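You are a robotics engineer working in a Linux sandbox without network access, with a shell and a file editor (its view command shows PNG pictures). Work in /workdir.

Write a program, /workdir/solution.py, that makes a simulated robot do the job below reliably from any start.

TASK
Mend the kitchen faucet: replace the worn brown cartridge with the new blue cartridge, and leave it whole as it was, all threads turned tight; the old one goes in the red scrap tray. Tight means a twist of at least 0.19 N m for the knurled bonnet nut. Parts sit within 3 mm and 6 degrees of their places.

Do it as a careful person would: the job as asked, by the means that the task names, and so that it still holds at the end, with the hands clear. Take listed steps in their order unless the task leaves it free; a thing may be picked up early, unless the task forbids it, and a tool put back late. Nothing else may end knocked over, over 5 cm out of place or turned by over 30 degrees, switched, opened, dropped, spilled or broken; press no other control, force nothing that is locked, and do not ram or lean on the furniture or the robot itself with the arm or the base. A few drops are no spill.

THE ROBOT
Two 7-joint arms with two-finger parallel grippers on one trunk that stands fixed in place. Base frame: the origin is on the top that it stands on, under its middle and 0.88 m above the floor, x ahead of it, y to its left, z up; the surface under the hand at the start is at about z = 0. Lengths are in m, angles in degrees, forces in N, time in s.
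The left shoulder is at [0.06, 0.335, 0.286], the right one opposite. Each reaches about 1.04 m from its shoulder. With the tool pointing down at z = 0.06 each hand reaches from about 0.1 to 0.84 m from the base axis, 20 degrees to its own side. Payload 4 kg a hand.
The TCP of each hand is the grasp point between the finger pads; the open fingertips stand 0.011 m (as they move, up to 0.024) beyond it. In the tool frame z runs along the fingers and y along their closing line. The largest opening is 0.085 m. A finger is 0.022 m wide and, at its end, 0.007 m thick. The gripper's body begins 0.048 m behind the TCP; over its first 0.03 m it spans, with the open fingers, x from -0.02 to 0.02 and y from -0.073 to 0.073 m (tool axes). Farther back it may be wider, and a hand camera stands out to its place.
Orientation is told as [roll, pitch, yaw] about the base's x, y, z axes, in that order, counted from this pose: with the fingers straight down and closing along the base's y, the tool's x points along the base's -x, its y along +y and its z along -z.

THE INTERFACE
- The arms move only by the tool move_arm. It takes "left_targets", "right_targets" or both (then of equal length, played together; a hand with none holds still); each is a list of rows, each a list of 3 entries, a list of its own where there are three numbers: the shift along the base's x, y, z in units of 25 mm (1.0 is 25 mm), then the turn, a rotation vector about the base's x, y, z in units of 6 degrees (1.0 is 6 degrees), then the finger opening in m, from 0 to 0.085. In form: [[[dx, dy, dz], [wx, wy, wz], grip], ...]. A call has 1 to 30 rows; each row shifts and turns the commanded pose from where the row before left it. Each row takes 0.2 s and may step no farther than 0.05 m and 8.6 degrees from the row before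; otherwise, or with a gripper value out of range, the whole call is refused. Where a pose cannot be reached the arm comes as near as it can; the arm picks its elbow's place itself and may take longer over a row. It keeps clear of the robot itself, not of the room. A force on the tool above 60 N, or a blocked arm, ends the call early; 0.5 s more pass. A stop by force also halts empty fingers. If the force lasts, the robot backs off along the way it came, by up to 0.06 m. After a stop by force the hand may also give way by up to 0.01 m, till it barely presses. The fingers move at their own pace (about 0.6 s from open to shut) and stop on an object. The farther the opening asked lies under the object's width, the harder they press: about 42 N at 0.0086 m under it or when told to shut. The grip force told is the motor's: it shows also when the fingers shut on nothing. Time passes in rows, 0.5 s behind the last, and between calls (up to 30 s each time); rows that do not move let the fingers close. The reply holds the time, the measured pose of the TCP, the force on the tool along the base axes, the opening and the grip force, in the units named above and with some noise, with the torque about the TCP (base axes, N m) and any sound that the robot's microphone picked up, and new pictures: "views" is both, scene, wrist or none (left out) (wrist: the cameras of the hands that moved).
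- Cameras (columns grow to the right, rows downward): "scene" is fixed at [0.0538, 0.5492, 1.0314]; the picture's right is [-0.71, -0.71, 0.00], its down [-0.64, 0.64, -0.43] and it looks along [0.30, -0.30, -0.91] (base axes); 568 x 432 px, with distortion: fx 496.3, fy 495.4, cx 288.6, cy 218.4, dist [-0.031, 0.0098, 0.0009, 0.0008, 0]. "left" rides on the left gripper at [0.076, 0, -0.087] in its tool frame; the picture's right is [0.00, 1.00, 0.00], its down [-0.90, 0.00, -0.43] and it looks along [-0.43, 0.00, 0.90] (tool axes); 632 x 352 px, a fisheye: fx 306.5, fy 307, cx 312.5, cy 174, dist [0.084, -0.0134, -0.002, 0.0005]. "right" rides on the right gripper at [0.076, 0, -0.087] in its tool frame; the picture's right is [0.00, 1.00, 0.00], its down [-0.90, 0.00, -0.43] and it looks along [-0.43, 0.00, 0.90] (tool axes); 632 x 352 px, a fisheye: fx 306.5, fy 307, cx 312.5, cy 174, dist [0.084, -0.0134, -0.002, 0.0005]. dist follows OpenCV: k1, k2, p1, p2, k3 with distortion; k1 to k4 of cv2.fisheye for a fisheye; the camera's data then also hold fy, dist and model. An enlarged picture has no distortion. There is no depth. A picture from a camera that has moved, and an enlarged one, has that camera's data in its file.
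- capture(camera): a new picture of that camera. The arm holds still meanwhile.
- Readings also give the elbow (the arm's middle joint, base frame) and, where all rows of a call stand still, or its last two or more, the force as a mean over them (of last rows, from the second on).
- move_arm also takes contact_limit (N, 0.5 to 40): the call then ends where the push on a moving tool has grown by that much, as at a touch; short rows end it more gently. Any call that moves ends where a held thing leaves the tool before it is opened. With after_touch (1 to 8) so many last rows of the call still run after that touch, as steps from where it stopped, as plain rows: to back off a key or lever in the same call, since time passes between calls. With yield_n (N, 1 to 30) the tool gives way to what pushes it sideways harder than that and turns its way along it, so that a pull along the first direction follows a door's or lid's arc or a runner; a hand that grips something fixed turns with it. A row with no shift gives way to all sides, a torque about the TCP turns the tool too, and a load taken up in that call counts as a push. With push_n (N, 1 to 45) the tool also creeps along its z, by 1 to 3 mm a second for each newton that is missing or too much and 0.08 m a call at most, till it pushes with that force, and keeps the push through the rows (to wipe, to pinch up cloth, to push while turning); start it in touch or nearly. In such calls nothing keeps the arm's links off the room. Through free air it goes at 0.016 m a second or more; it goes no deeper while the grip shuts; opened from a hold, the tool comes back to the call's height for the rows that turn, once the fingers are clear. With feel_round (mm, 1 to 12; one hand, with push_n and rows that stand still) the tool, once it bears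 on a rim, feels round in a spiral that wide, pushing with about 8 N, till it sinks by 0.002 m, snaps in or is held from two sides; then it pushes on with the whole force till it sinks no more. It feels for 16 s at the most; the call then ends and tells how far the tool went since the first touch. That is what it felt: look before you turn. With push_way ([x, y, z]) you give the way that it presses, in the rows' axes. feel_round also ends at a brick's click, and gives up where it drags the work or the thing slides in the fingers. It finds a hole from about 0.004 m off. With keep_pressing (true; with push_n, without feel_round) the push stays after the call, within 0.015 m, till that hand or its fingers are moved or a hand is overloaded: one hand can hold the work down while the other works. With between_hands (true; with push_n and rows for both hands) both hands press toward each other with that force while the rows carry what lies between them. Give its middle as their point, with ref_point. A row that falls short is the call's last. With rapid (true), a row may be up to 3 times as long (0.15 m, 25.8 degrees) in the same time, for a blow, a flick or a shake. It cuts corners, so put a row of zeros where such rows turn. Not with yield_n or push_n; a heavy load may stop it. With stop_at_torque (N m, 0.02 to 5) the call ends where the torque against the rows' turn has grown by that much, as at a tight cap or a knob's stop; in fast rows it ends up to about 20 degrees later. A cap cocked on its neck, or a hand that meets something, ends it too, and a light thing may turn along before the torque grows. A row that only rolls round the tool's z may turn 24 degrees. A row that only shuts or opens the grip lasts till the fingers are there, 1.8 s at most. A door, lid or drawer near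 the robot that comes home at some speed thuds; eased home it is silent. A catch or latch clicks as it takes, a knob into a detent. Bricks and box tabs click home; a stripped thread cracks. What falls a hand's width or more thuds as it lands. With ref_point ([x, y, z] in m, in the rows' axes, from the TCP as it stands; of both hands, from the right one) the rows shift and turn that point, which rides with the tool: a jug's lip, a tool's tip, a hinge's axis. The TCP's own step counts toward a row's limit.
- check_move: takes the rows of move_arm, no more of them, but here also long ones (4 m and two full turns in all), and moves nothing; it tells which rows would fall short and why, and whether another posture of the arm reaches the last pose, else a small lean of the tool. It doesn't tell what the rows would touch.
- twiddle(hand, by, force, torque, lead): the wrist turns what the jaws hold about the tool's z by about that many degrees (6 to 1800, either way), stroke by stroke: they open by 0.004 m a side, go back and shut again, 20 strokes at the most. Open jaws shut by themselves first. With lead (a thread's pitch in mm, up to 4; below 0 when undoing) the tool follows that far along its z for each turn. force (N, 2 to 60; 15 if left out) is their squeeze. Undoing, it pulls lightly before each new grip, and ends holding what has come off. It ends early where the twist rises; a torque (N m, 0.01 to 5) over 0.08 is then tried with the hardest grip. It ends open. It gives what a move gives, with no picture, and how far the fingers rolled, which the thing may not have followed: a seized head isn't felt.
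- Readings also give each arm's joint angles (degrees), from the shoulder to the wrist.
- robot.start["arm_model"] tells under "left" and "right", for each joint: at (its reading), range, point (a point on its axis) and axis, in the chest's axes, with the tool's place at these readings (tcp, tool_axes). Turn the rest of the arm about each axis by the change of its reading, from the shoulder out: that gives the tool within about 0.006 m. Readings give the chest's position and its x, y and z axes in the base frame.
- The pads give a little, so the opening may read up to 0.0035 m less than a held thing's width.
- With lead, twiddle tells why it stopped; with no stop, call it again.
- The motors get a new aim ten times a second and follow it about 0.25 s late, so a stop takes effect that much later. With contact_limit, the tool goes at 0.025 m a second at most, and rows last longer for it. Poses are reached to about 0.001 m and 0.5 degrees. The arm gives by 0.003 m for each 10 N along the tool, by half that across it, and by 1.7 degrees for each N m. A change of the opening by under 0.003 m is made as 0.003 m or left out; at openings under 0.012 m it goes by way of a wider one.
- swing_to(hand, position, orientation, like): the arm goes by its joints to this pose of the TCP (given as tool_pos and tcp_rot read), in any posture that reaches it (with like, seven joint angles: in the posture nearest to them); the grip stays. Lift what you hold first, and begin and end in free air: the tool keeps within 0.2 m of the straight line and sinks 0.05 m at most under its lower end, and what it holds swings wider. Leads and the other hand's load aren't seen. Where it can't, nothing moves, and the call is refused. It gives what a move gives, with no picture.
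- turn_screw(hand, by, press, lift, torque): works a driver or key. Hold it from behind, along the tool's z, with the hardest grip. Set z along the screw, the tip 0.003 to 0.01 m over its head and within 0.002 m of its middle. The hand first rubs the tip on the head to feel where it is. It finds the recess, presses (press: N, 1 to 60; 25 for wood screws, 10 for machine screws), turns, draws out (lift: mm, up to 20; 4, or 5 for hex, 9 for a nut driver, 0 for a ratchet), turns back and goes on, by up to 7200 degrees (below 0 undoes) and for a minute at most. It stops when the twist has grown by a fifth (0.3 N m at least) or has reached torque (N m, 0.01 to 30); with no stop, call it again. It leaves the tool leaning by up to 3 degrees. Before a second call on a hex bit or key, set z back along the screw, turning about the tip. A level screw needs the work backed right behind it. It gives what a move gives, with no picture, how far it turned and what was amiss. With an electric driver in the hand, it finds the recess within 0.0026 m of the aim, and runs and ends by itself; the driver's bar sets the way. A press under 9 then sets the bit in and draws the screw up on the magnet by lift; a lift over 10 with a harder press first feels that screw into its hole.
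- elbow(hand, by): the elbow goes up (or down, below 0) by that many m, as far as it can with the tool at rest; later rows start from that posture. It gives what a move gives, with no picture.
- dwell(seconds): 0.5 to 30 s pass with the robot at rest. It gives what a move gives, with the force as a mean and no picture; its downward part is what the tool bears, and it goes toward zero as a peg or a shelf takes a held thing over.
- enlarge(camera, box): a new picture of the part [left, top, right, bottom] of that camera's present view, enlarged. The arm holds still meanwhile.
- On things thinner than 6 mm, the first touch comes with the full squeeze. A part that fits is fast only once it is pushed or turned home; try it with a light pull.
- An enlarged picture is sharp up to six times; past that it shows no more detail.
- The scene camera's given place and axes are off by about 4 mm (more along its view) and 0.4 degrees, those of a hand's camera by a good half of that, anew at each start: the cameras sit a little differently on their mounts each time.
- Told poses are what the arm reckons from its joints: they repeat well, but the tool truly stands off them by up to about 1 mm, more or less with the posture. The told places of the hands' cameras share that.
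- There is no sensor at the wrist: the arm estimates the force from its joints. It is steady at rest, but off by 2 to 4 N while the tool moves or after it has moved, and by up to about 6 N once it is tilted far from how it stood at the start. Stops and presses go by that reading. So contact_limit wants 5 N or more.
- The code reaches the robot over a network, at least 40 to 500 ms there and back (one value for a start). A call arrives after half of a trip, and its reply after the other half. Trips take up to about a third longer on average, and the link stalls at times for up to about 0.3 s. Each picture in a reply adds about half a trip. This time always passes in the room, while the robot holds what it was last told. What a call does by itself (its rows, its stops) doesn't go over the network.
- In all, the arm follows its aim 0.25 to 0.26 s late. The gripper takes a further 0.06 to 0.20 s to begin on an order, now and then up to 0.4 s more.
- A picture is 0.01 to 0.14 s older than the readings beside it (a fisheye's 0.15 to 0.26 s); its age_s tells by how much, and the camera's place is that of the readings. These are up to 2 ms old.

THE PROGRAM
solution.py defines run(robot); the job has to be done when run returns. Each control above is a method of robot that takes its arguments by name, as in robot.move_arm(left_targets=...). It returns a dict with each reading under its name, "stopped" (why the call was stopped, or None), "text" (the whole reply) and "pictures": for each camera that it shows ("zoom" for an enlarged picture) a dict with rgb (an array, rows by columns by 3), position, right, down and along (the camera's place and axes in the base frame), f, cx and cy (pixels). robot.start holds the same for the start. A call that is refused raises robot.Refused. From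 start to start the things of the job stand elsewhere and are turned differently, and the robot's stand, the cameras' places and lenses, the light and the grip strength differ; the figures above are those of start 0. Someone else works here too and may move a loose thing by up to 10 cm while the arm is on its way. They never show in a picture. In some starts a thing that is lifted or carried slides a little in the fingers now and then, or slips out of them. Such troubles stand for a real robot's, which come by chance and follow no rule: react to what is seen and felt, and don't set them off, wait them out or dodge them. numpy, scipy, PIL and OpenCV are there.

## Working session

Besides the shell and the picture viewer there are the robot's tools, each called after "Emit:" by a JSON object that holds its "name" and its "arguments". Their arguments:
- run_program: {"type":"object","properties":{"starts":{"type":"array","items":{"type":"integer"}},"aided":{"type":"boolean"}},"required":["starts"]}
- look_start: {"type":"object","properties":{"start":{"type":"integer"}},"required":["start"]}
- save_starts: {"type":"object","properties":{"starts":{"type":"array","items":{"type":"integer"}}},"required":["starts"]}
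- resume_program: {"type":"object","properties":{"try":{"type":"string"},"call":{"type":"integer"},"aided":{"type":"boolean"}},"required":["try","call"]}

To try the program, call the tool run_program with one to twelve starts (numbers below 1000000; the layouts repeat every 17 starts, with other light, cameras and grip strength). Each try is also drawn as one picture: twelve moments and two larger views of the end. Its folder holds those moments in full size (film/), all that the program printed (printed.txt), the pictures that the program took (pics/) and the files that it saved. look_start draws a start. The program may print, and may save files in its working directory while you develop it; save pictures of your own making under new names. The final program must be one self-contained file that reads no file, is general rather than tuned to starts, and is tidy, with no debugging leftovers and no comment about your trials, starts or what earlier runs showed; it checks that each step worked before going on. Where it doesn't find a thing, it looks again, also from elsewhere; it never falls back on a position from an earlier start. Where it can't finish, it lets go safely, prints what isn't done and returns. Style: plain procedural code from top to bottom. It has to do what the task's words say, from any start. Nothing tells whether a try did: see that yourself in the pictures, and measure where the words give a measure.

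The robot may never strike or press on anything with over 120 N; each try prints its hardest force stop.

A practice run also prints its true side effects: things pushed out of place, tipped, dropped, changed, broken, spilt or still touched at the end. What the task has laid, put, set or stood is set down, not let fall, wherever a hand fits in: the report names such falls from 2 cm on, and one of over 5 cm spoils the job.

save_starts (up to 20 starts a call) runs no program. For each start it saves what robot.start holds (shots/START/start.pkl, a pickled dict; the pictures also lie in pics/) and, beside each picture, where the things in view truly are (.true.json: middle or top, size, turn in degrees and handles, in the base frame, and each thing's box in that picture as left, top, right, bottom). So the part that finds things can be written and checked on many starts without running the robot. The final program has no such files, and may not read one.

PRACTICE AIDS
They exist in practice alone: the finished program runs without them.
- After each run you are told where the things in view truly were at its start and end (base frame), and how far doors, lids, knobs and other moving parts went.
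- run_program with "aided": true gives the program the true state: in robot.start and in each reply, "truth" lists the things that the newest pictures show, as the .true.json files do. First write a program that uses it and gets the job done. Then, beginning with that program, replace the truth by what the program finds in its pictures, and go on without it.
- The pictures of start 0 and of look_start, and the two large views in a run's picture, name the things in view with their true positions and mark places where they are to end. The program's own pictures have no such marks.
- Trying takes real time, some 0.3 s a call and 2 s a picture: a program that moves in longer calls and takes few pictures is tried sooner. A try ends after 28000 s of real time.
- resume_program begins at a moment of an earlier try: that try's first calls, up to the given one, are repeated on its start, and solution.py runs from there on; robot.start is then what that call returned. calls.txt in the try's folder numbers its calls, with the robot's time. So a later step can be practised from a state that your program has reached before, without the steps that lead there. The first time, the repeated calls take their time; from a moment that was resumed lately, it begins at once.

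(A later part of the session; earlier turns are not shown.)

```bash
cd /workdir && cat dev/src/4_arm.py dev/src/5_find.py
```

```text
# ---------------------------------------------------------------- the arm

MARGIN = 12
SHORTEST_SPAN = 252
OVERHEAD = pose((-20, 0, 300))


def read(what):
    return S.reading[f'{S.hand}_{what}']


def opening():
    return 1000 * read('width')


def hand_pose():
    """The hand's frame: at the TCP, x toward the camera, y along the closing line, z up the arm."""
    roll, pitch, yaw = read('tcp_rot')
    return pose(np.multiply(read('tool_pos'), 1000), yaw, pitch, roll) @ pose(yaw=180)


def held_pose():
    return hand_pose() @ S.held.inside


def split(T):
    """An orientation as a yaw and the lean that follows it."""
    lean = swing(UP, T[:3, 2])
    return heading((turned(-lean) @ T)[:, 0]), lean


def posture(T):
    """How the arm stands with its elbow up and the hand at T; `span` is from the shoulder to the wrist."""
    out = apply(T, UP * WRIST) - SHOULDERS[S.hand]
    span, way = norm(out), unit(out)
    along = (UPPER_ARM ** 2 - FOREARM ** 2 + span ** 2) / (2 * span)
    elbow = way * along + unit(UP - way * way[2]) * np.sqrt(max(UPPER_ARM ** 2 - along ** 2, 0))
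    forearm, ahead = unit(out - elbow), unit(out * [1, 1, 0])
    steadied = forearm + ahead * max(0.35 - forearm @ ahead, 0)
    return SimpleNamespace(span=span, elbow=SHOULDERS[S.hand] + elbow, bearing=heading(out),
                           lean=heading([elbow[2], elbow @ ahead]), bend=angle_between(forearm, -T[:3, 2]),
                           roll=-heading(steadied @ T[:3, :3]))


def reachable(T):
    arm = posture(T)
    return SHORTEST_SPAN < arm.span < 715 and arm.bend < 110 and abs(arm.roll) < 145


def clearance(T, width, bodies, load=None):
    """How near the hand at T, with what it carries, comes to some bodies."""
    points = gripper(round(width)).skin
    if load is not None:
        points = np.r_[points, apply(load.inside, PARTS[load.name].skin)]
    return distance(bodies, apply(T, points)).min()


def play(steps, still=2, **options):
    """Move by steps of shift and turn, then stand still. Tells whether one of the options ended it."""
    rows = [[(np.array(step[:3]) / 25).tolist(), (np.array(step[3:]) / 6).tolist(), S.grip / 1000]
            for step in [*steps, *np.zeros((still, 6))]]
    for first in range(0, len(rows), 30):
        S.reading = S.robot.move_arm(**{f'{S.hand}_targets': rows[first:first + 30]}, **options)
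        S.snapped |= 'snap' in str(S.reading.get('heard'))
        if S.held and opening() < S.held.width - 6:
            name = S.held.name
            S.hints[name], S.held = below(name, centre(name, held_pose())), None
            raise Mishap(f'the {PARTS[name].title} slipped out of the fingers')
        if S.reading['stopped'] and not options:
            raise Mishap(S.reading['stopped'])
        if S.reading['stopped']:
            return True
    return False


def steps_through(poses, stride):
    steps, last = [], hand_pose()
    for T in poses:
        shift = T[:3, 3] - last[:3, 3]
        turn = Rotation.from_matrix(T[:3, :3] @ last[:3, :3].T).as_rotvec(degrees=True)
        count = int(max(norm(shift) / stride, norm(turn) / 8.2)) + 1
        steps += [np.r_[shift, turn] / count] * count
        last = T
    return steps


def off_by(T):
    """How far the hand is from a pose, a degree counting as a mm."""
    change = inverse(T) @ hand_pose()
    return max(norm(change[:3, 3]), np.degrees(Rotation.from_matrix(change[:3, :3]).magnitude()))


def go(T, stride=25, **options):
    return play(steps_through([T], stride), **options)


def settle(T, tolerance=0.35):
    for _ in range(2):
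        if off_by(T) > tolerance:
            go(T)
    if off_by(T) > 4:
        raise Mishap('the hand cannot get to where it should')


def fingers(width):
    S.grip = float(np.clip(width, 0, 85))
    play([], still=1)


def straight_line(start, roll, goal):
    """Poses from start to goal, turning the way that the wrist's roll allows, and the roll at the end."""
    (yaw, lean), (last_yaw, last_lean) = split(start), split(goal)
    first = np.r_[start[:3, 3], lean, yaw]
    lines = []
    for turn in wrap(last_yaw - yaw) + np.array([0, -360, 360]):
        change = np.r_[goal[:3, 3] - start[:3, 3], last_lean - lean, turn]
        count = int(max(norm(change[:3]) / 24, norm(change[3:]) / 8)) + 2
        line = [nudge(key[:6]) @ pose(yaw=key[6]) for key in np.linspace(first, first + change, count)]
        rolls = [posture(T).roll for T in line]
        lines.append((line, roll + wrap(np.diff(rolls)).sum()))
    return min(lines, key=lambda entry: abs(entry[1]))


def route(goals):
    """A low, free way through some poses, or None."""
    bodies, line = room(), [hand_pose()]
    roll = read('joint angles')[6] * SENSE[S.hand]
    for goal in goals:
        leg, roll = straight_line(line[-1], roll, goal)
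        line += leg[1:]
    lifts = np.zeros(len(line))
    for i, T in enumerate(line):
        while True:
            raised = shifted(T, UP * lifts[i])
            lacking = max(MARGIN - clearance(raised, opening(), bodies, S.held), SHORTEST_SPAN - posture(raised).span)
            if lacking <= 0:
                break
            lifts[i] += lacking + 3
            if lifts[i] > 330:
                return None
    levels = np.array([T[2, 3] for T in line])
    heights = levels + lifts
    for i in np.flatnonzero(lifts):
        heights[max(i - 1, 0):i + 2] = np.maximum(heights[max(i - 1, 0):i + 2], levels[i] + lifts[i])
    heights = np.minimum(np.maximum.accumulate(heights), np.maximum.accumulate(heights[::-1])[::-1])
    way = [shifted(T, UP * rise) for T, rise in zip(line, heights - levels)]
    free = all(clearance(T, opening(), bodies, S.held) > 3 for T in way)
    return [way[0], *way, way[-1], goals[-1]] if free else None


def follow_route(goal):
    way = route([goal]) or route([S.bench @ OVERHEAD, goal])
    if way is None:
        raise Mishap('there is no free way for the hand')
    play(steps_through(way, 30))


def unwind():
    """Go high above the faucet, and there take the twist out of the upper arm."""
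    follow_route(S.bench @ OVERHEAD)
    arm, sense = posture(hand_pose()), SENSE[S.hand]
    like = [sense * arm.bearing, arm.lean, 0, read('joint angles')[3], 0, arm.bend, sense * arm.roll]
    try:
        S.reading = S.robot.swing_to(hand=S.hand, position=read('tool_pos'), orientation=read('tcp_rot'),
                                     like=np.array(like).tolist())
    except S.robot.Refused as refusal:
        print(f'The arm keeps its posture: {refusal}')


def raise_elbow():
    if 1000 * read('elbow')[2] < posture(hand_pose()).elbow[2] - 20:
        S.reading = S.robot.elbow(hand=S.hand, by=0.3)


def travel(goal, tolerance=2):
    if abs(read('joint angles')[2]) > 75:
        unwind()
    follow_route(goal)
    raise_elbow()
    settle(goal, tolerance)


def free_for_travel(T, width, bodies, load=None):
    return reachable(T) and clearance(T, width, bodies, load) > MARGIN


def park(hand, yaw):
    """Move a hand out to its own side, for a bench that is turned by `yaw`."""
    S.hand, S.grip = hand, 85
    here, shoulder = hand_pose(), SHOULDERS[hand]
    place = apply(pose(shoulder, yaw), (220, 120 * np.sign(shoulder[1]), 135))
    turn = heading(place - shoulder) - heading(here[:3, 3] - shoulder)
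    go(shifted(pose(yaw=turn) @ shifted(here, -here[:3, 3]), place), 35)


# ---------------------------------------------------------------- looking for things

LIKELY, SURE = 0.45, 0.6
RESTING = (2, 2, 1, 0.5, 0.5, 3)
ON_AXIS = (0.5, 0.5, 4, 1.5, 1.5, 3)
ANYHOW = (5, 5, 5, 12, 12, 12)


def look(point=None, radius=55):
    """A picture by the hand's camera: all of it, or enlarged round a point."""
    if point is None:
        picture = S.robot.capture(camera=S.hand)['pictures'][S.hand]
    else:
        camera = SimpleNamespace(picture=S.lens, eye=hand_pose() @ S.camera)
        size = np.subtract(S.lens['rgb'].shape[1::-1], 1)
        half = int(np.clip(radius * scale(camera, point), 53, size[1] / 2))
        middle = np.clip(project(camera, point), half, size - half).astype(int)
        frame = np.r_[middle - half, middle + half].tolist()
        picture = S.robot.enlarge(camera=S.hand, box=frame)['pictures']['zoom']
    return make_view(picture, S.mount, [(gripper(round(opening())).shape, hand_pose())])


def aim(point, yaw, pitch, height):
    """The hand's pose, at a height, from which its camera looks straight at a point."""
    T = pose(yaw=heading(S.bench[:, 0]) + yaw, pitch=pitch)
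    eye = T @ S.camera
    back = (height + eye[2, 3] - point[2]) / eye[2, 2]
    return shifted(T, point + back * eye[:3, 2] - eye[:3, 3])


def look_round(point, radius):
    """Enlarged pictures of a point from three sides."""
    bodies = room()
    options = [aim(point, yaw, pitch, height) for height in (max(point[2] + 130, 220), 300)
               for pitch in (0, -15, -30) for yaw in (0, -60, 60, -115, 115)]
    sights = []
    for T in options:
        sight = (T @ S.camera)[:3, 3] - point
        ray = point + np.outer(np.linspace(0.15, 1, 30), sight)
        if free_for_travel(T, 85, bodies) and distance([(AROUND, S.bench)], ray).min() > 0:
            sights.append((T, sight))
    if len(sights) < 3:
        raise Mishap('the camera cannot get round the place')
    chosen = sights[:1]
    while len(chosen) < 3:
        chosen.append(max(sights, key=lambda one: min(angle_between(one[1], other[1]) for other in chosen)))
    views = []
    for T, _ in sorted(chosen, key=lambda one: posture(one[0]).roll):
        travel(T)
        views.append(look(point, radius))
    return views


def survey():
    """Wide pictures of the whole board, always from the same poses."""
    fingers(85)
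    views = []
    for y, yaw in ((-250, 0), (0, 0), (250, 0), (150, -90), (-120, 90)):
        travel(S.bench @ pose((-30, y, 310), yaw, -10), 0.5)
        views.append(look())
    return views


def blot(view, bodies, image):
    """Clear an image where some bodies are."""
    for shape, T in bodies:
        hull = cv2.convexHull(project(view, apply(T, skin(shape))).astype(np.int32))
        cv2.fillConvexPoly(image, hull, 0)
        cv2.polylines(image, [hull], True, 0, 5)
    return image


def changes(view, before):
    """Where a picture differs from an earlier one from the same pose, 0 to 1."""
    now = view.shades - np.median(view.shades - before.shades, axis=(0, 1)).astype(np.float32)
    near = np.ones((3, 3), np.uint8)
    beyond = np.maximum(now - cv2.dilate(before.shades, near), cv2.erode(before.shades, near) - now)
    return np.clip((beyond.max(-1) - 0.08) / 0.3, 0, 1)


def likely_places(name, views):
    """Where a survey shows something blue, for the new cartridge, or else something that was not there."""
    grid = apply(S.bench, lattice(np.arange(-330, 260, 4), np.arange(-600, 600, 4))[:, :, 0])
    grid[..., 2] = floor_under(grid) + 15
    known = other_parts(name) + ([] if name == 'new' else S.first_parts)
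    counts = [blot(view, known, np.ones(view.shades.shape[:2], np.float32)) for view in views]
    signs = [count * (tint(view, 'blue') if name == 'new' else changes(view, before))
             for view, before, count in zip(views, S.first_views, counts)]
    heat = spread_over(grid, views, signs).sum(0) / (spread_over(grid, views, counts).sum(0) + 1)
    heat = cv2.GaussianBlur(heat, (0, 0), 3)
    for _ in range(5):
        place = grid.reshape(-1, 3)[heat.argmax()]
        if heat.max() > 0.02:
            yield place
        heat[norm(grid - place) < 50] = 0


def looks_blue(name, T, views):
    body = apply(T, [[[0, 0, z] for z in range(12, 40, 2)]])
    return spread_over(body, views, [tint(view, 'blue') for view in views]).mean() > 0.25


def best_fit(name, guesses, views, spread, axes=np.eye(4)):
    """The best supported of the poses that some guesses lead to, and its support."""
    others = things(name)
    fits = [refine(name, T, views, spread, others, axes) for T in guesses]
    return max(((T, support(name, T, views, others)) for T in fits), key=lambda fit: fit[1])


def find_rib(name, T, views):
    """A cartridge's pose with the right turn about its own axis."""
    spins = [T @ pose(yaw=spin) for spin in range(0, 360, 6)]
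    marks = np.array([support(name, spun, views) for spun in spins]).reshape(4, -1)
    return best_fit(name, spins[marks.sum(0).argmax()::marks.shape[1]], views, (1, 1, 1, 2, 2, 5), T)


def can_rest(name, T):
    """Whether a part at T is on the faucet, or lies on something without being inside anything."""
    middle = centre(name, T)
    if norm((middle - S.bench[:3, 3])[:2]) < 20:
        return lowest(name, T) > PARTS[name].seat - 4
    taken = any(norm(middle - centre(other, at)) < 20 for other, at in S.where.items() if at is not None)
    return not taken and abs(distance(room(name), apply(T, PARTS[name].skin)).min()) < 5


def identify(name, point, views):
    """The pose of a part that lies anyhow near a point or sits on the faucet, and its support."""
    part, others = PARTS[name], things(name)
    shifts = lattice(np.arange(-36, 37, 3), np.arange(-36, 37, 3), (0, 8)).reshape(-1, 3)
    shifts[:, 2] += floor_under(point + shifts) - floor_under(point)
    guesses = []
    for up in (UP, *part.rests):
        yaws = range(0, 360, 10) if name == 'lever' or abs(up[2]) < 1 else [0]
        lying = [S.bench @ pose(yaw=yaw) @ turned(swing(up, UP)) for yaw in yaws]
        lying = [shifted(T, [*(point - centre(name, T))[:2], floor_under(point) - lowest(name, T)]) for T in lying]
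        guesses += slide(name, lying, shifts, views, others)[:3]
    if norm(point[:2] - S.bench[:2, 3]) < 40:
        leans = [(0, 0, 0)] + [(12 * np.cos(way), 12 * np.sin(way), 0) for way in np.arange(6) * np.pi / 3]
        perched = [seat(name) @ turned(lean) for lean in leans]
        shifts = lattice(np.arange(-9, 10, 3), np.arange(-9, 10, 3), np.arange(0, 70, 3)).reshape(-1, 3)
        guesses += [seat(name), *slide(name, perched, shifts, views, others)[:3]]
    fits = [refine(name, T, views, ANYHOW, others) for T in guesses]
    T, mark = best_fit(name, [T for T in fits if can_rest(name, T)] or fits, views, ANYHOW)
    if part.shape is CARTRIDGE:
        T, mark = find_rib(name, T, views)
        mark *= looks_blue(name, T, views) == (name == 'new')
    return T, mark * can_rest(name, T)


def inspect(name, point):
    """Look for a part at a point, and once more if it shows off to the side: its pose and support."""
    for _ in range(2):
        try:
            T, mark = identify(name, point, look_round(point, 95))
        except Mishap:
            return None, 0
        if mark < 0.35 or norm((centre(name, T) - point)[:2]) < 25:
            break
        point = centre(name, T)
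    return T, mark


def places_to_look(name):
    if name in S.hints:
        yield S.hints.pop(name)
    yield from likely_places(name, survey())
    yield centre(name, seat(name))


def locate(name):
    """The pose of a part, which is looked for if it is not known."""
    for _ in range(3):
        if S.where[name] is None:
            fingers(85)
            best = LIKELY
            for place in places_to_look(name):
                T, mark = inspect(name, place)
                if mark > best:
                    best, S.where[name] = mark, T
                if mark > SURE:
                    break
    if S.where[name] is None:
        raise Stuck(f'the {PARTS[name].title} is nowhere to be seen')
    return S.where[name]


def confirm(name, T, spread=RESTING):
    """See from where the hand is that a part is at T, and return its exact pose."""
    S.where[name], S.hints[name] = None, centre(name, T)
    view = look(centre(name, T))
    found, mark = best_fit(name, [T], [view], spread)
    if mark < LIKELY or norm(centre(name, found) - centre(name, T)) > 6:
        raise Mishap(f'the {PARTS[name].title} is not where it was')
    S.where[name] = found
    S.hints.pop(name, None)
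    return found


def check_hold():
    """See how the part sits between the fingers; it may have slid."""
    name, T, hand = S.held.name, held_pose(), hand_pose()
    views = [look(centre(name, T))]
    shifts = lattice(np.arange(-10, 11, 2), 0, np.arange(-16, 7, 2)).reshape(-1, 3) @ hand[:3, :3].T
    pads = hand @ pose(UP * (8 - reach(S.held.width)))
    swung = [pads @ pose(pitch=pitch) @ inverse(pads) @ T for pitch in range(-32, 33, 8)]
    found, mark = best_fit(name, [T], views, (2, 1, 2, 0.5, 2, 2), hand)
    slid, slid_mark = best_fit(name, slide(name, swung, shifts, views)[:3], views, (2, 1, 2, 0.5, 5, 2), hand)
    if slid_mark > mark + 0.05:
        found, mark = slid, slid_mark
    if mark > 0.4:
        S.held.inside = inverse(hand) @ found


def find_bench():
    """Find the job board, choose the arm that works there, and move the other one away."""
    pictures = S.robot.start['pictures']
    mark, S.bench = spot_bench([make_view(picture) for picture in pictures.values()])
    if mark < 0.4:
        for hand in SHOULDERS:
            park(hand, 0)
        mark, S.bench = spot_bench([make_view(S.robot.capture(camera=name)['pictures'][name]) for name in pictures])
    if mark < 0.25:
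        raise Stuck('the job board is nowhere to be seen')
    worker, idle = ('left', 'right') if S.bench[1, 3] > 0 else ('right', 'left')
    park(idle, heading(S.bench[:, 0]))
    S.hand, S.lens = worker, pictures[worker]
    reading, S.reading = S.reading, S.robot.start
    S.camera = inverse(hand_pose()) @ make_view(S.lens).eye
    S.reading = reading
    under_shelf = apply(inverse(S.bench), hand_pose()[:3, 3])[0]
    go(shifted(hand_pose(), -max(under_shelf, 0) * S.bench[:3, 0]))
    S.tray = S.bench @ pose((*TRAY_PLACE, 0))
    S.where.update({name: seat(name) for name in ('lever', 'dome')})
    return True


def find_faucet():
    """Set the bench frame on the faucet's axis by the lever, and learn how the camera sits on the hand."""
    S.mount = np.eye(4)
    unwind()
    travel(S.bench @ pose((-30, 0, 310), 0, -10))
    S.bench = spot_bench([look()])[1]
    views = look_round(centre('lever', seat('lever')), 95)
    shifts = lattice(np.arange(-30, 31, 2), np.arange(-30, 31, 2)).reshape(-1, 3)
    guesses = slide('lever', [seat('lever') @ pose(yaw=yaw) for yaw in range(-12, 13, 4)], shifts, views)
    lever, mark = best_fit('lever', guesses[:3], views, (4, 4, 2, 0, 0, 4))
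    if mark < 0.3:
        raise Mishap('the faucet is not found')
    views = []
    for yaw, height in ((110, 290), (110, 205), (0, 205), (-110, 205), (-110, 290), (0, 290)):
        travel(pose((*lever[:2, 3], height), heading(lever[:, 0]) + yaw))
        views.append(look(centre('lever', lever), 45))
    for _ in range(2):
        lever = refine('lever', lever, views, (3, 3, 1, 0, 0, 3), camera_spread=(2, 2, 2, 0.3, 0.3, 0.3))
    if support('lever', lever, views) < LIKELY:
        raise Mishap('the faucet cannot be made out')
    # Upright views cannot tell the camera's height on the hand from the lever's, which is known.
    S.mount = inverse(S.camera) @ pose(UP * (PARTS['lever'].seat - lever[2, 3])) @ S.camera @ S.mount
    S.bench = pose((*lever[:2, 3], 0), heading(lever[:, 0]))
    S.where.update({name: seat(name) for name in PARTS if name != 'new'})
    return True


def find_tray(views):
    """Update the tray's place; tells how far off it was."""
    mark, found = spot_tray(views)
    if mark < 0.4:
        raise Mishap('the tray is not in sight')
    moved, S.tray = norm(found[:3, 3] - S.tray[:3, 3]), found
    return moved


def take_stock():
    """Find the tray and the new cartridge, and keep pictures of how the board looks before the work."""
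    S.first_views = survey()
    find_tray(S.first_views[:1])
    for place in islice(likely_places('new', S.first_views), 1):
        S.hints['new'] = place
    locate('new')
    S.first_parts = other_parts()
    return True
```

```bash
cd /workdir && cat dev/src/6_move.py dev/src/7_job.py; cat dev/trail.py dev/mk.sh dev/ed.py
```

```text
# ---------------------------------------------------------------- taking and setting down

BACK_OFF = pose(UP * 55)


def grasps(name, T):
    """Ways to grip a part at T. `inside` is the part's pose in the hand; a `straight` grasp is one to fit it by."""
    part = PARTS[name]
    first_spin = heading(T[2]) if tilt(T) > 20 and name != 'lever' else 0
    lines = [(width, pose(UP * height, first_spin + spin), 4 * i)
             for i, (width, height) in enumerate(part.bands) for spin in range(0, 360, 15)]
    lines += [(width, frame @ pose(yaw=flip), 10) for width, frame in part.flats for flip in (0, 180)]
    for width, line, cost in lines:
        if abs((T @ line)[2, 1]) < 0.3:
            for lean in range(-180, 180, 15):
                grip = line @ pose(pitch=lean) @ pose(UP * (reach(width) - 8))
                hand = T @ grip
                if tilt(hand) < 62 and reachable(hand):
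                    awkward = abs(wrap(split(hand)[0] - heading(S.bench[:, 0])))
                    yield SimpleNamespace(name=name, width=width, inside=inverse(grip), straight=cost == lean == 0,
                                          cost=cost + tilt(hand) ** 2 / 100 + awkward / 30 + 30 * abs(hand[2, 1]))


def jaws_for(grasp, T):
    """The opening with which the hand can come to a part at T for this grasp, or None."""
    hand, itself, bodies = T @ inverse(grasp.inside), [(PARTS[grasp.name].shape, T)], room(grasp.name)
    if clearance(hand, grasp.width, itself) < -0.6:
        return None
    for width in (grasp.width + 18, grasp.width + 8):
        way = [hand @ pose(UP * back) for back in (0, 12, 30)]
        if (all(clearance(at, width, bodies) > 0.8 and clearance(at, width, itself) > 2 for at in way)
                and free_for_travel(hand @ BACK_OFF, width, bodies)):
            return width
    return None


def landings(grasp):
    """How a held part may be let go on a flat floor: (cost, its orientation, the gap under it, is it final)."""
    name, arm = grasp.name, grasp.inside[2, :3]
    toward_arm = unit(swing(UP, arm))
    slants = (0, 8) if PARTS[name].shape is CARTRIDGE else (0, 12, 24)
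    ups = [(turned(toward_arm * slant)[:3, 2], 1.5 * slant, True) for slant in slants if slant <= tilt(grasp.inside)]
    sides = PARTS[name].rests[:2] if name == 'lever' else [arm * [1, 1, 0]]
    ups += [(unit(side), 20 if name == 'old' else 150, name == 'old') for side in sides if norm(side) > 0.1]
    for up, cost, final in ups:
        lean = angle_between(up, arm)
        if lean < 68:
            T = turned(swing(up, UP))
            hand = apply(T @ inverse(grasp.inside), gripper(round(grasp.width + 8)).skin)
            gap = max(lowest(name, T) + 1 - hand[:, 2].min(), 0)
            if gap < 12:
                yield cost + lean ** 2 / 100 + 4 * gap, T, gap, final


def targets(grasp, orientation, gap):
    """Free poses to set a held part down in, the handiest first."""
    name, bodies = grasp.name, room(grasp.name)
    if name == 'old':
        frame, wish, spots = S.tray, (0, 0), lattice((-20, 0, 20), (-10, 0, 10)).reshape(-1, 3)
    else:
        frame, wish, spots = S.bench, PARTS[name].aside, SPOTS
    spots = apply(frame, spots[np.argsort(norm(spots[:, :2] - wish))])
    facing = heading(S.bench[:, 0]) - split(orientation @ inverse(grasp.inside))[0]
    for spot in spots[distance(other_parts(name), spots + UP * 25) > 35]:
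        for yaw in sorted(range(-165, 181, 15), key=abs):
            T = pose(yaw=facing + yaw) @ orientation
            T = shifted(T, [*(spot - centre(name, T))[:2], floor_under(spot) + gap - lowest(name, T)])
            hand, points = T @ inverse(grasp.inside), apply(T, PARTS[name].skin)
            if (reachable(hand) and distance(other_parts(name), points).min() > 22
                    and distance(bodies, points).min() > -0.5
                    and clearance(hand, grasp.width + 8, bodies) > 0.5
                    and free_for_travel(shifted(hand, UP * 25), grasp.width, bodies, grasp)
                    and free_for_travel(hand @ BACK_OFF, grasp.width + 8, bodies)):
                yield T
                break


def fitting_pose(grasp, height):
    """The hand's pose that holds a part on the faucet's axis, a height above its seat."""
    T = shifted(seat(grasp.name), UP * height)
    if not PARTS[grasp.name].keyed:
        T = T @ pose(yaw=-split(inverse(grasp.inside))[0])
    return T @ inverse(grasp.inside)


def plan(name, T, to_fit, may_tumble=True):
    """A grasp for a part at T with its opening, and how to set it down (None: on the faucet); or None."""
    options = []
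    for grasp in grasps(name, T):
        if to_fit and grasp.straight and reachable(fitting_pose(grasp, 0)):
            options.append((grasp.cost - 100 + abs(posture(fitting_pose(grasp, 0)).roll) / 20, grasp, None))
        options += [(grasp.cost + cost, grasp, landing) for cost, *landing in landings(grasp)
                    if may_tumble or landing[2]]
    jaws, tries = {}, 0
    for _, grasp, landing in sorted(options, key=lambda option: option[0]):
        if id(grasp) not in jaws:
            jaws[id(grasp)] = jaws_for(grasp, T)
        if jaws[id(grasp)] is None:
            continue
        if landing is None:
            return grasp, jaws[id(grasp)], None
        target = next(targets(grasp, *landing[:2]), None)
        if target is not None and (landing[2] or plan(name, shifted(target, -UP * landing[1]), False, False)):
            return grasp, jaws[id(grasp)], landing
        tries += 1
        if tries > 12:
            break
    return None


def come_to(grasp, width):
    """Bring the open fingers round a part, seeing to the last that it is still there."""
    name = grasp.name
    fingers(width)
    travel(S.where[name] @ inverse(grasp.inside) @ BACK_OFF)
    hand = confirm(name, S.where[name]) @ inverse(grasp.inside)
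    go(hand @ pose(UP * 45))
    if go(hand, 5, contact_limit=10) and off_by(hand) > 2.5:
        S.where[name] = None
        go(hand @ BACK_OFF)
        raise Mishap('the fingers met something')
    try:
        confirm(name, S.where[name])
    except Mishap:
        go(hand @ BACK_OFF)
        raise


def take(grasp):
    """Shut the fingers on the part between them, and lift it a little."""
    name = grasp.name
    T, S.where[name] = S.where[name], None
    S.laid.discard(name)
    S.snapped = False
    fingers(0)
    if abs(opening() - grasp.width) > 5:
        fingers(grasp.width + 18)
        go(hand_pose() @ BACK_OFF)
        raise Mishap(f'the fingers did not get the {PARTS[name].title}')
    inside = inverse(hand_pose()) @ T
    inside[1, 3] = grasp.inside[1, 3]
    if name == 'nut' and above_seat(name, T) < ENGAGED[name]:
        unscrew()
    S.held = SimpleNamespace(name=name, width=grasp.width, inside=inside)
    go(shifted(hand_pose(), UP * 20), 4)
    check_hold()


def let_go():
    """Open the fingers, draw back, and return the pose in which the part was left."""
    T, width, hand = held_pose(), S.held.width, hand_pose()
    name, S.held = S.held.name, None
    roomy = clearance(hand, width + 16, room(name)) > 0.5
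    fingers(width + (16 if roomy else 8))
    go(hand @ BACK_OFF, 12)
    S.hints[name] = centre(name, T)
    return T


def set_down(orientation, gap):
    """Set the held part down on the mat, or the worn cartridge in the tray."""
    name = S.held.name
    for _ in range(3):
        target = next(targets(S.held, orientation, gap), None)
        if target is None:
            raise Mishap(f'there is no room for the {PARTS[name].title}')
        travel(shifted(target, UP * 25) @ inverse(S.held.inside))
        if name != 'old' or find_tray([look()]) < 25:
            break
    check_hold()
    hand = target @ inverse(S.held.inside)
    go(shifted(hand, UP * 15))
    go(shifted(hand, -UP * (0 if gap else 5)), 4, contact_limit=6)
    let_go()
    S.laid.add(name)
    if tilt(target) < 3:
        confirm(name, shifted(target, -UP * gap))


# ---------------------------------------------------------------- the faucet

STROKE = 190
TWIST = 0.3
ENGAGED = {'new': 3, 'ring': 3, 'nut': 8, 'dome': 3, 'lever': 14}


def above_seat(name, T):
    """How far above its seat a part is; infinite unless it stands on the faucet the right way."""
    off = inverse(seat(name)) @ T
    askew = PARTS[name].keyed and abs(heading(off[:, 0])) > 6
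    return np.inf if askew or norm(off[:2, 3]) > 3 or tilt(off) > 5 else off[2, 3]


def roll_to(roll, height):
    """Turn the open hand round the faucet's axis to a roll of the wrist, at a height."""
    goal = pose((*S.bench[:2, 3], height), heading(S.bench[:3, 3] - SHOULDERS[S.hand]) + roll)
    play(steps_through(straight_line(hand_pose(), posture(hand_pose()).roll, goal)[0], 25), still=0)
    raise_elbow()
    settle(goal, 0.7)


def screw(by, **options):
    """Turn the hand about the vertical, following the nut's thread."""
    count = int(abs(by) / 8) + 1
    return play([np.array([0, 0, PITCH / 360, 0, 0, 1]) * by / count] * count, **options)


def unscrew():
    """Undo the nut stroke by stroke, till it follows a light pull; it is then left in the grip."""
    height = hand_pose()[2, 3]
    for stroke in range(14):
        gripping = hand_pose()
        if not go(shifted(gripping, UP * 7), 2, contact_limit=9):
            return
        go(gripping)
        fingers(62)
        roll_to(-STROKE / 2, height + min(stroke * STROKE * PITCH / 360, 4))
        fingers(0)
        screw(STROKE, still=0)
    raise Stuck('the bonnet nut does not come off')


def twist():
    """The torque about the vertical, read at rest."""
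    play([], still=4)
    return read('moment')[2]


def bears_twist():
    """Turn the nut on in small steps; tells whether it stands against the twist that counts as tight."""
    fingers(62)
    idle = twist()
    fingers(0)
    for _ in range(12):
        screw(-2, still=0)
        if twist() - idle > TWIST + 0.1:
            break
    loaded = twist()
    fingers(62)
    return loaded - twist() > TWIST


def tighten():
    """Run the nut down its thread till it has twice proved tight."""
    height = PARTS['nut'].seat + PARTS['nut'].bands[0][1] + reach(50) - 6
    fingers(62)
    travel(S.bench @ pose(UP * (height + 55)))
    go(S.bench @ pose(UP * height), 5, contact_limit=10)
    proofs = 0
    for _ in range(20):
        roll_to(STROKE / 2, height)
        fingers(44)
        proofs += screw(-STROKE, still=0, stop_at_torque=0.25) and bears_twist()
        fingers(62)
        if proofs == 2:
            break
    roll_to(0, height)
    go(hand_pose() @ BACK_OFF)
    if not proofs:
        S.where['nut'], S.hints['nut'] = None, centre('nut', seat('nut'))
        raise Mishap('the bonnet nut does not get tight')


def press_lever():
    """Press the lever onto its stem with the shut fingers, harder and harder till it snaps home."""
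    touching = S.bench @ pose(UP * (S.where['lever'][2, 3] + 28 + reach(0)))
    travel(shifted(touching, UP * 30))
    fingers(0)
    for most in (52, 55, 57):
        go(shifted(touching, -UP * 20), 4, contact_limit=8)
        play([], still=12, push_n=45)
        for _ in range(8):
            if not S.snapped and norm(np.array(read('contact_force'))) < most:
                play([(0, 0, -0.8, 0, 0, 0)], still=3)
        go(shifted(touching, UP * 30))
        if S.snapped:
            break
    fingers(70)


def held_gap():
    return held_pose()[2, 3] - PARTS[S.held.name].seat


def insert():
    """Lower the held part onto the faucet, feeling for its place if it catches, and let it go."""
    name = S.held.name
    clear = (101 if name == 'new' else 155) + MARGIN + 3 - PARTS[name].seat
    travel(fitting_pose(S.held, clear))
    for yaw in (0, 3, -3, 6, -6) if PARTS[name].keyed else (0, 0, 0):
        check_hold()
        turn = S.bench @ pose(yaw=yaw) @ inverse(S.bench)
        above = turn @ fitting_pose(S.held, clear - MARGIN)
        go(above)
        settle(above, 0.3)
        go(turn @ fitting_pose(S.held, -5), 5, contact_limit=8)
        play([], still=5, push_n=12)
        if held_gap() > ENGAGED[name] + 1.5:
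            play([], push_n=10, feel_round=3)
        if held_gap() < ENGAGED[name] + 1.5:
            if name != 'nut':
                play([], still=10, push_n=20)
            gap = held_gap()
            let_go()
            confirm(name, shifted(seat(name), UP * max(gap, 0)), ON_AXIS)
            return
        go(shifted(hand_pose(), UP * (clear - held_gap())), 8)
    raise Mishap(f'the {PARTS[name].title} does not go in')


# ---------------------------------------------------------------- the job

def shift_part(name, to_fit):
    """Take a part, and fit it, turn it over or set it down."""
    chosen = plan(name, S.where[name], to_fit)
    if chosen is None:
        S.where[name], S.hints[name] = None, centre(name, S.where[name])
        chosen = plan(name, locate(name), to_fit)
    if chosen is None:
        raise Stuck(f'the {PARTS[name].title} lies where the hand cannot take it')
    grasp, width, landing = chosen
    come_to(grasp, width)
    take(grasp)
    if landing is None:
        insert()
    else:
        set_down(*landing[:2])


def put_away():
    """Set down what is still in the hand after a mishap."""
    for _, orientation, gap, _ in sorted(landings(S.held), key=lambda landing: landing[0]):
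        if next(targets(S.held, orientation, gap), None) is not None:
            return set_down(orientation, gap)
    raise Stuck(f'there is no room for the {PARTS[S.held.name].title}')


def take_off(name):
    """A step in getting a part from the faucet onto the board; tells whether it stands there."""
    T = locate(name)
    done = tilt(T) < 5 and T[2, 3] < 21 and norm(apply(S.bench, SPOTS) - T[:3, 3]).min() < 30
    if not done:
        shift_part(name, False)
    return done


def scrap(name):
    """A step in getting a part into the tray; tells whether it has been set down there."""
    T = locate(name)
    if not in_tray(centre(name, T)) or (name not in S.laid and plan(name, T, False)):
        shift_part(name, False)
        return False
    fingers(85)
    travel(aim(S.tray[:3, 3], 0, 0, 220))
    find_tray([look()])
    return in_tray(centre(name, confirm(name, T)))


def put_on(name):
    """A step in getting a part onto the faucet; tells whether it is home."""
    gap = above_seat(name, locate(name))
    if gap > ENGAGED[name]:
        shift_part(name, True)
        return False
    if name == 'nut':
        tighten()
    elif name == 'lever':
        press_lever()
    else:
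        return True
    if above_seat(name, confirm(name, seat(name), ON_AXIS)) < 2:
        return True
    shift_part(name, False)
    return False


def persist(step, *names):
    """Repeat a step, through any mishaps, till it tells that it is done."""
    for _ in range(16):
        try:
            if S.held:
                put_away()
            if step(*names):
                return
        except Mishap as mishap:
            print(f'Trying anew: {mishap}.')
    raise Stuck('a step keeps going wrong')


def withdraw():
    """Lower what is held till it stands, let it go, and take the hand clear."""
    if S.held:
        go(shifted(hand_pose(), -UP * (lowest(S.held.name, held_pose()) + 5)), 5, contact_limit=6)
        let_go()
    if S.hand:
        fingers(min(opening() + 12, 85))
        go(shifted(hand_pose(), UP * max(270 - hand_pose()[2, 3], 0)))


def run(robot):
    S.__dict__.update(robot=robot, reading=robot.start, hand=None, held=None, snapped=False,
                      where=dict.fromkeys(PARTS), hints={}, laid=set())
    steps = [('find the job board', find_bench),
             ('find the faucet', find_faucet),
             ('find the tray and the new cartridge', take_stock),
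             *[(f'take off the {PARTS[name].title}', take_off, name) for name in ('lever', 'dome', 'nut', 'ring')],
             ('scrap the worn cartridge', scrap, 'old'),
             *[(f'fit the {PARTS[name].title}', put_on, name) for name in ('new', 'ring', 'nut', 'dome', 'lever')],
             ('see that the worn cartridge is still in the tray', scrap, 'old')]
    try:
        while steps:
            persist(*steps[0][1:])
            steps.pop(0)
        print('The faucet is mended.')
    except (Stuck, robot.Refused) as trouble:
        print(f"Stopped: {trouble}. Not done: {', '.join(step[0] for step in steps)}.")
    try:
        withdraw()
    except (Mishap, robot.Refused) as trouble:
        print(f'The hand is not clear: {trouble}.')


# ======== dev trailer
import sys, pickle, time, traceback
np.set_printoptions(precision=1, suppress=True, linewidth=200)
_NAMES=dict(lever='lever handle',dome='dome cover',nut='knurled bonnet nut',ring='pressure ring',old='worn brown cartridge',new='new blue cartridge')
_HGT=dict(lever=35,dome=49,nut=42,ring=8,old=76,new=76)
_D=SimpleNamespace(log=None,depth=0,n=0,truth={},calls=0,pics=0)
def _log(*a):
    print('%4d %6.1f'%(_D.calls,S.reading['clock']),' '*_D.depth,*a,file=_D.log,flush=True)
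def _p(T):
    if T is None: return 'None'
    if getattr(S,'bench',None) is not None: T=inverse(S.bench)@T
    y,l=split(T); return '%s y%.1f t%.1f'%(T[:3,3],y,tilt(T))
def _f(x):
    if isinstance(x,np.ndarray) and x.shape==(4,4): return _p(x)
    if isinstance(x,np.ndarray) and x.shape==(3,) and getattr(S,'bench',None) is not None: return str(apply(inverse(S.bench),x))
    if isinstance(x,(float,np.floating)): return '%.2f'%x
    if isinstance(x,SimpleNamespace): return '<%s w%s %s>'%(getattr(x,'name','view'),getattr(x,'width',''),inverse(x.inside)[:3,3] if hasattr(x,'inside') else '')
    if isinstance(x,(list,tuple)): return '('+', '.join(_f(y) for y in x[:4])+')' if len(x)<5 and not (len(x) and hasattr(x[0],'picture')) else '[%d]'%len(x)
    return getattr(x,'__name__',str(x))
def _state():
    return {k:v for k,v in S.__dict__.items() if k in('bench','tray','where','mount','hand','held','camera','hints','laid','grip')}|dict(reading={k:v for k,v in S.reading.items() if k!='pictures'})
def _dump(tag,**kw):
    _D.n+=1; pk=lambda vs:[dict(picture=v.picture,eye=v.eye,hidden=v.hidden) for v in vs]
    kw={k:(pk(v) if k.endswith('views') else v) for k,v in kw.items()}
    pickle.dump(dict(state=_state(),truth=dict(_D.truth),**kw),open('d%03d_%s.pkl'%(_D.n,tag),'wb')); _log('dump',_D.n,tag)
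def _wrap(name,before=True,after=None):
    f=globals()[name]
    def g(*a,**k):
        if before: _log(name,*[_f(x) for x in a])
        _D.depth+=1; t=time.process_time()
        try: r=f(*a,**k)
        except (Mishap,Stuck) as e:
            if not getattr(e,'seen',0): e.seen=1; _log('!!',type(e).__name__,e,'| hand',_p(hand_pose()),'w%.1f'%opening(),S.reading['stopped'])
            raise
        finally: _D.depth-=1
        if after: after(r,time.process_time()-t,*a,**k)
        return r
    g.__name__=name; globals()[name]=g
def _true(name,T):
    t=_D.truth.get(_NAMES[name])
    if not t: return ''
    if t.get('tilt',0)>5: return 'TRUE %s tilt %s'%(apply(inverse(S.bench),np.array(t['centre'])*1000),t['tilt'])
    U=pose(np.array(t['centre'])*1000,t['yaw']+90)@pose((dict(lever=33.5,old=1.7,new=1.7).get(name,0),0,-_HGT[name]/2))
    return 'err %s y%.1f'%(S.bench[:3,:3].T@(T-U)[:3,3],wrap(heading(T[:,0])-heading(U[:,0])) if PARTS[name].keyed else 0)
def _a_fit(r,t,name,guesses,views,spread,*a):
    _log('fit',name,'%.2f'%r[1],_p(r[0]),_true(name,r[0]),'n%d v%d'%(len(guesses),len(views)))
    if len(views)==1 and len(guesses)==1 and r[1]<0.62: _dump('low_'+name,name=name,guess=guesses[0],found=r[0],views=views)
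def _a_ident(r,t,name,point,views):
    _log('identified',name,'%.2f'%r[1],_p(r[0]),'%.0fs'%t); _dump('ident_'+name,name=name,point=point,found=r[0],mark=r[1],views=views)
def _a_go(r,t,T,*a,**k):
    if k: _log('go->',r,_p(hand_pose()),'aim',_p(T),'F',read('contact_force'),'held',_p(held_pose()) if S.held else '')
def _a_play(r,t,steps,still=2,**k):
    if 'push_n' in k or 'stop_at_torque' in k or 'out of reach' in S.reading['text']:
        _log('play',k,r,_p(hand_pose()),'F',read('contact_force'),'M',read('moment'),[l[:200] for l in S.reading['text'].split('\n') if not l.startswith(('left_','right_','clock','chest','left joints','right joints'))])
def _a_travel(r,t,goal,*a): _log('at',_p(hand_pose()),'j',np.array(read('joint angles')).round(),'roll %.0f'%posture(goal).roll,'%.1fs'%t)
def _a_plan(r,t,name,T,to_fit,may=True):
    if may:
        _log('plan','%.1fs'%t,None if r is None else ('hand',_p(T@inverse(r[0].inside)),'w',r[0].width,r[1],None if r[2] is None else ('tilt %.0f'%tilt(r[2][0]),'gap %.1f'%r[2][1],r[2][2])))
        if r is None: _dump('noplan',name=name,T=T,to_fit=to_fit)
def _a_survey(r,t): _dump('survey',views=r,first_parts=getattr(S,'first_parts',None))
for _n in ('find_bench','persist','come_to','take','let_go','set_down','insert','unscrew','tighten','press_lever','inspect','withdraw','put_away','unwind'): _wrap(_n)
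_wrap('find_faucet',True,lambda r,t:_log('bench',S.bench[:2,3],'%.2f'%heading(S.bench[:,0]),'mount',S.mount[:3,3],np.round(Rotation.from_matrix(S.mount[:3,:3]).as_rotvec(degrees=True),2).tolist(),_true('lever',seat('lever'))))
_wrap('best_fit',False,_a_fit); _wrap('identify',False,_a_ident); _wrap('go',False,_a_go); _wrap('play',False,_a_play); _wrap('travel',False,_a_travel); _wrap('plan',False,_a_plan); _wrap('survey',True,_a_survey)
_wrap('twist',False,lambda r,t:_log('twist',r)); _wrap('spot_bench',False,lambda r,t,v:_log('spot_bench %.2f'%r[0],r[1][:2,3],heading(r[1][:,0]))); _wrap('spot_tray',False,lambda r,t,v:_log('spot_tray %.2f'%r[0],_p(r[1])))
_wrap('check_hold',False,lambda r,t:_log('hold',S.held.inside[:3,3],'t%.1f'%tilt(S.held.inside),'w%.1f'%opening())); _wrap('confirm',False)
class _Robot:
    def __init__(s,r): s.r=r; s.start=r.start; s.Refused=r.Refused
    def __getattr__(s,n):
        def f(**k):
            r=getattr(s.r,n)(**k); _D.calls+=1
            if 'truth' in r and r.get('pictures'): _D.truth={t['name']:t for t in r['truth']}
            if 'heard' in r['text']: _log('SOUND',[l for l in r['text'].split('\n') if 'heard' in l])
            return r
        return f
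_follow=follow_route
def follow_route(goal):
    if S.held and _D.drops>0 and _D.rng.random()<_DROP.get(S.held.name,0) and norm((goal-hand_pose())[:2,3])>60:
        way=route([goal])
        if way:
            _D.drops-=1; steps=steps_through(way,30); k=_D.rng.integers(1,len(steps)); g=S.grip
            rows=[[(np.array(s[:3])/25).tolist(),(np.array(s[3:])/6).tolist(),(g if i<k else S.held.width+14)/1000] for i,s in enumerate(steps[:k+2])]
            for i in range(0,len(rows),30): S.reading=S.robot.move_arm(**{S.hand+'_targets':rows[i:i+30]})
            _log('DROP',S.held.name,_p(held_pose())); fingers(0)
    _follow(goal)
_run=run
def run(robot):
    _D.log=open('log.txt','w'); _D.drops=3; _D.rng=np.random.default_rng(int(robot.start['pictures']['scene']['rgb'].sum())); t=time.process_time()
    try: _run(_Robot(robot))
    except Exception: traceback.print_exc(file=_D.log); print(traceback.format_exc()[-600:])
    _log('end cpu %.0f'%(time.process_time()-t)); _D.log.close()
cd /workdir; cat dev/src/*.py dev/trail.py > solution.py; echo "_DROP=${1:-{\}}" >> solution.py; python3 -c "exec(open('solution.py').read())"; tail -1 solution.py
import glob
def sub(old,new,count=1):
    hits=[f for f in sorted(glob.glob('/workdir/dev/src/*.py'))+['/workdir/dev/trail.py'] if old in open(f).read()]
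    assert len(hits)==1,(hits,old)
    s=open(hits[0]).read(); assert s.count(old)==count,(s.count(old),old)
    open(hits[0],'w').write(s.replace(old,new))

def between(a,b,new):
    hits=[f for f in sorted(glob.glob('/workdir/dev/src/*.py'))+['/workdir/dev/trail.py'] if a in open(f).read()]
    assert len(hits)==1,(hits,a)
    s=open(hits[0]).read(); i=s.index(a); j=s.index(b,i+1) if b else len(s)
    open(hits[0],'w').write(s[:i]+new+s[j:])
```

View /workdir/start0/pics/000_scene.png

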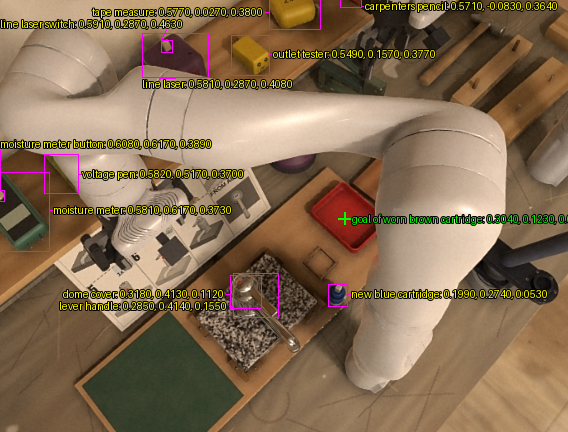

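```bash
cd /workdir && cat dev/t9.py dev/t11.py dev/off.py dev/show.py dev/t12.py dev/sum.py; ls runs | tail -20; ls runs/018_start106 runs/018_start106/film
```

```text
exec(open('/workdir/dev/off.py').read())
import json
for i in range(17):
    s=load(f'/workdir/shots/{i}/start.pkl'); th={}
    for f in glob.glob(f'/workdir/shots/{i}/pics/*.true.json'):
        for t in json.load(open(f))['things']: th[t['name']]=t
    B=tpose('dome',th.values()); B[2,3]=0
    S.__dict__.update(bench=B,tray=B@pose((*TRAY_PLACE,0)),hand='left' if B[1,3]>0 else 'right',held=None,where={n:None for n in PARTS})
    S.where.update({n:seat(n) for n in PARTS if n!='new'}); S.where['new']=tpose('new',th.values())
    out=[]; t0=time.time()
    for name,fit in [(n,False) for n in ('lever','dome','nut','ring','old')]+[(n,True) for n in ('new','ring','nut','dome','lever')]:
        for k in range(3):
            if S.where[name] is None: out.append(name+' ?'); S.where[name]=seat(name); break
            r=plan(name,S.where[name],fit)
            if r is None: out.append(name+' NONE'); break
            g,w,l=r; H=inverse(B)@S.where[name]@inverse(g.inside)
            T=seat(name) if l is None else next(targets(g,*l[:2])); S.where[name]=T; P=(inverse(B)@T)[:2,3]
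            out.append('%s%s(y%.0f%s)%s'%(name[:2],'' if g.straight else '*',split(H)[0],' t%.0f'%tilt(H) if tilt(H)>1 else '','' if l is None else '%.0f,%.0f'%tuple(P)))
            if l is None or not fit: break
    print(i,' '.join(out),'%.0fs'%(time.time()-t0))
exec(open('/workdir/dev/off.py').read())
import re
from scipy.optimize import least_squares
def fk(m,q):
    T=np.eye(4); pts=[]
    for a,p,ax,v in zip(m['at'],m['point'],m['axis'],q):
        p=np.array(p)*1000; pts.append(apply(T,p))
        T=T@pose(p)@turned(unit(np.array(ax))*(v-a))@pose(-p)
    E=np.eye(4); E[:3,:3]=np.transpose(m['tool_axes']); E[:3,3]=np.array(m['tcp'])*1000
    return T@E,pts
def ik(m,T,q0,j3):
    def f(q):
        U=fk(m,q)[0]; return np.r_[U[:3,3]-T[:3,3],100*(U[:3,:3]-T[:3,:3]).ravel(),q[2]-j3]
    return least_squares(f,q0).x
if __name__=='__main__':
  for s,h in ((3,'right'),(5,'left'),(7,'left'),(9,'left'),(0,'left')):
    m=load(f'/workdir/shots/{s}/start.pkl')['arm_model'][h]; n=0
    for l in open(f'/workdir/runs/013_start{s}/log.txt'):
        g=re.search(r' at (.*) j \[(.*?)\]',l)
        if not g: continue
        q=np.array(g[2].split(),float)
        if abs(q[2])<45: continue
        n+=1
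        if n>9: break
        T,p=fk(m,q); out=p[5]-p[1]; hd=heading(out)*(-1 if h=='left' else 1)
        c=ik(m,T,np.r_[hd,0,0,q[3],0,q[5],q[6]],0)
        dev=np.array([fk(m,x)[0][:3,3]-T[:3,3] for x in np.linspace(q,c,11)])
        print(s,g[1],q,c.round(),'dev',dev[norm(dev).argmax()].round(),'elbow z %.0f'%(p[3][2]-fk(m,c)[1][3][2]))
import sys,glob,pickle,time,os
import numpy as np, cv2
sys.path.insert(0,'/workdir/dev')
from mont import mont
for f in sorted(glob.glob('/workdir/dev/src/*.py')): exec(compile(open(f).read(),f,'exec'))
np.set_printoptions(precision=2,suppress=True,linewidth=170)
NAMES=dict(lever='lever handle',dome='dome cover',nut='knurled bonnet nut',ring='pressure ring',old='worn brown cartridge',new='new blue cartridge')
HGT=dict(lever=35,dome=49,nut=42,ring=8,old=76,new=76)
def load(f): return pickle.load(open(f,'rb'))
def tpose(k,truth):
    t=[t for t in truth if t['name']==NAMES[k]]
    if not t: return None
    t=t[0]; T=pose(np.array(t['centre'])*1000,t['yaw']+90)
    return T@pose((dict(lever=33.5,old=1.7,new=1.7).get(k,0),0,-HGT[k]/2))
def draw(view,items,others=(),im=None):
    im=view.picture["rgb"][:,:,::-1].copy() if im is None else im
    for k,T,*c in items:
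        for u in outline(k,T,view,others=others)[1]: cv2.circle(im,tuple(np.round(u*16).astype(int)),16 if view.picture["rgb"].shape[0]>500 else 4,c[0] if c else (255,0,255),-1,cv2.LINE_AA,4)
    return im
def crop(view,im,P,half,size=440):
    u=project(view,P); h=half*scale(view,P)
    M=np.array([[size/2/h,0,size/2-u[0]*size/2/h],[0,size/2/h,size/2-u[1]*size/2/h]])
    return cv2.warpAffine(im,M,(size,size),flags=cv2.INTER_CUBIC)
exec(open('/workdir/dev/off.py').read())
def restore(f):
    d=load(f); S.__dict__.update(d['state']); vs=[]
    for v in d.get('views',[]):
        w=make_view(v['picture'],hidden=v['hidden']); w.eye=v['eye']; vs.append(w)
    return d,vs
if __name__=='__main__':
    ims=[]
    for f in sys.argv[1:]:
        d,vs=restore(f)
        for v in vs: ims.append(draw(v,[(d['name'],d['found'])]) if 'found' in d else v.picture['rgb'][:,:,::-1])
    h=360; ims=[cv2.resize(i,(int(i.shape[1]*h/i.shape[0]),h),interpolation=cv2.INTER_AREA) for i in ims]
    w=max(i.shape[1] for i in ims); ims=[np.pad(i,((0,0),(0,w-i.shape[1]),(0,0))) for i in ims]
    c=3 if w<450 else 2
    while len(ims)%c: ims.append(0*ims[0])
    cv2.imwrite('/workdir/pics/show.png',np.vstack([np.hstack(ims[i:i+c]) for i in range(0,len(ims),c)]))
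__name__='x'; exec(open('/workdir/dev/show.py').read())
for f in sys.argv[1:]:
    d,vs=restore(f); t=time.time()
    if 'point' in d: T,m=identify(d['name'],d['point'],vs); print(f[-34:],'was %.2f now %.2f'%(d['mark'],m),(inverse(S.bench)@T)[:3,3],'t%.0f %.0fs'%(tilt(T),time.time()-t))
import sys,re,glob
import numpy as np
for d in sorted(sum([glob.glob('/workdir/runs/'+a+'*') for a in sys.argv[1:]],[])):
    L=open(d+'/log.txt').read().split('\n'); print('==',d.split('/')[-1],re.sub(r' +',' ',L[-2].strip()),'unwinds',sum(l.endswith(' unwind') for l in L))
    marks={}; errs={}; n=0
    for l in L:
        m=re.search(r'fit (\w+) ([\d.]+) .*n1 v1',l)
        if m: marks.setdefault(m[1],[]).append(float(m[2]))
        m=re.search(r'fit (\w+) ([\d.]+) .*err \[(.*?)\].*n1 v1',l)
        if m and float(m[2])>.55: errs.setdefault(m[1],[]).append([float(x) for x in m[3].split()])
        if re.search(r'!!|SOUND|DROP|feel_round|identified|out of reach|Traceback|Error',l) and 'snap' not in l and not ('pop' in l and n<2):
            n+=1
            if n<16: print(' ',re.sub(r' +',' ',l).replace('[ ','[')[:150])
    if n>=16: print('  ...',n)
    print('  marks',' '.join('%s %.2f/%.2f'%(k[:2],min(v),np.median(v)) for k,v in marks.items()).replace('0.','.'),'| tw',*[l.split()[-1] for l in L if ' twist ' in l and 'play' not in l][-3:],'snap' if any('snap' in l for l in L) else 'NOSNAP')
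    if errs: print('  errs',' '.join('%s %.1f,%.1f,%.1f'%(k[:2],*np.median(v,0)) for k,v in errs.items()))
014_start3
015_start3
015_start7
015_start9
016_start1
016_start15
016_start3
016_start4
016_start5
016_start8
016_start9
017_start4
018_start100
018_start101
018_start102
018_start104
018_start106
018_start108
018_start112
018_start114
runs/018_start106:
calls.txt
d001_survey.pkl
d002_ident_new.pkl
d003_ident_lever.pkl
d004_ident_lever.pkl
d005_ident_lever.pkl
d006_survey.pkl
d007_ident_lever.pkl
film
film.png
log.txt
pics
printed.txt
solution.py

runs/018_start106/film:
00_0s.png
01_23s.png
02_44s.png
03_62s.png
04_87s.png
05_114s.png
06_147s.png
07_174s.png
08_212s.png
09_256s.png
10_323s.png
11_382s.png
```

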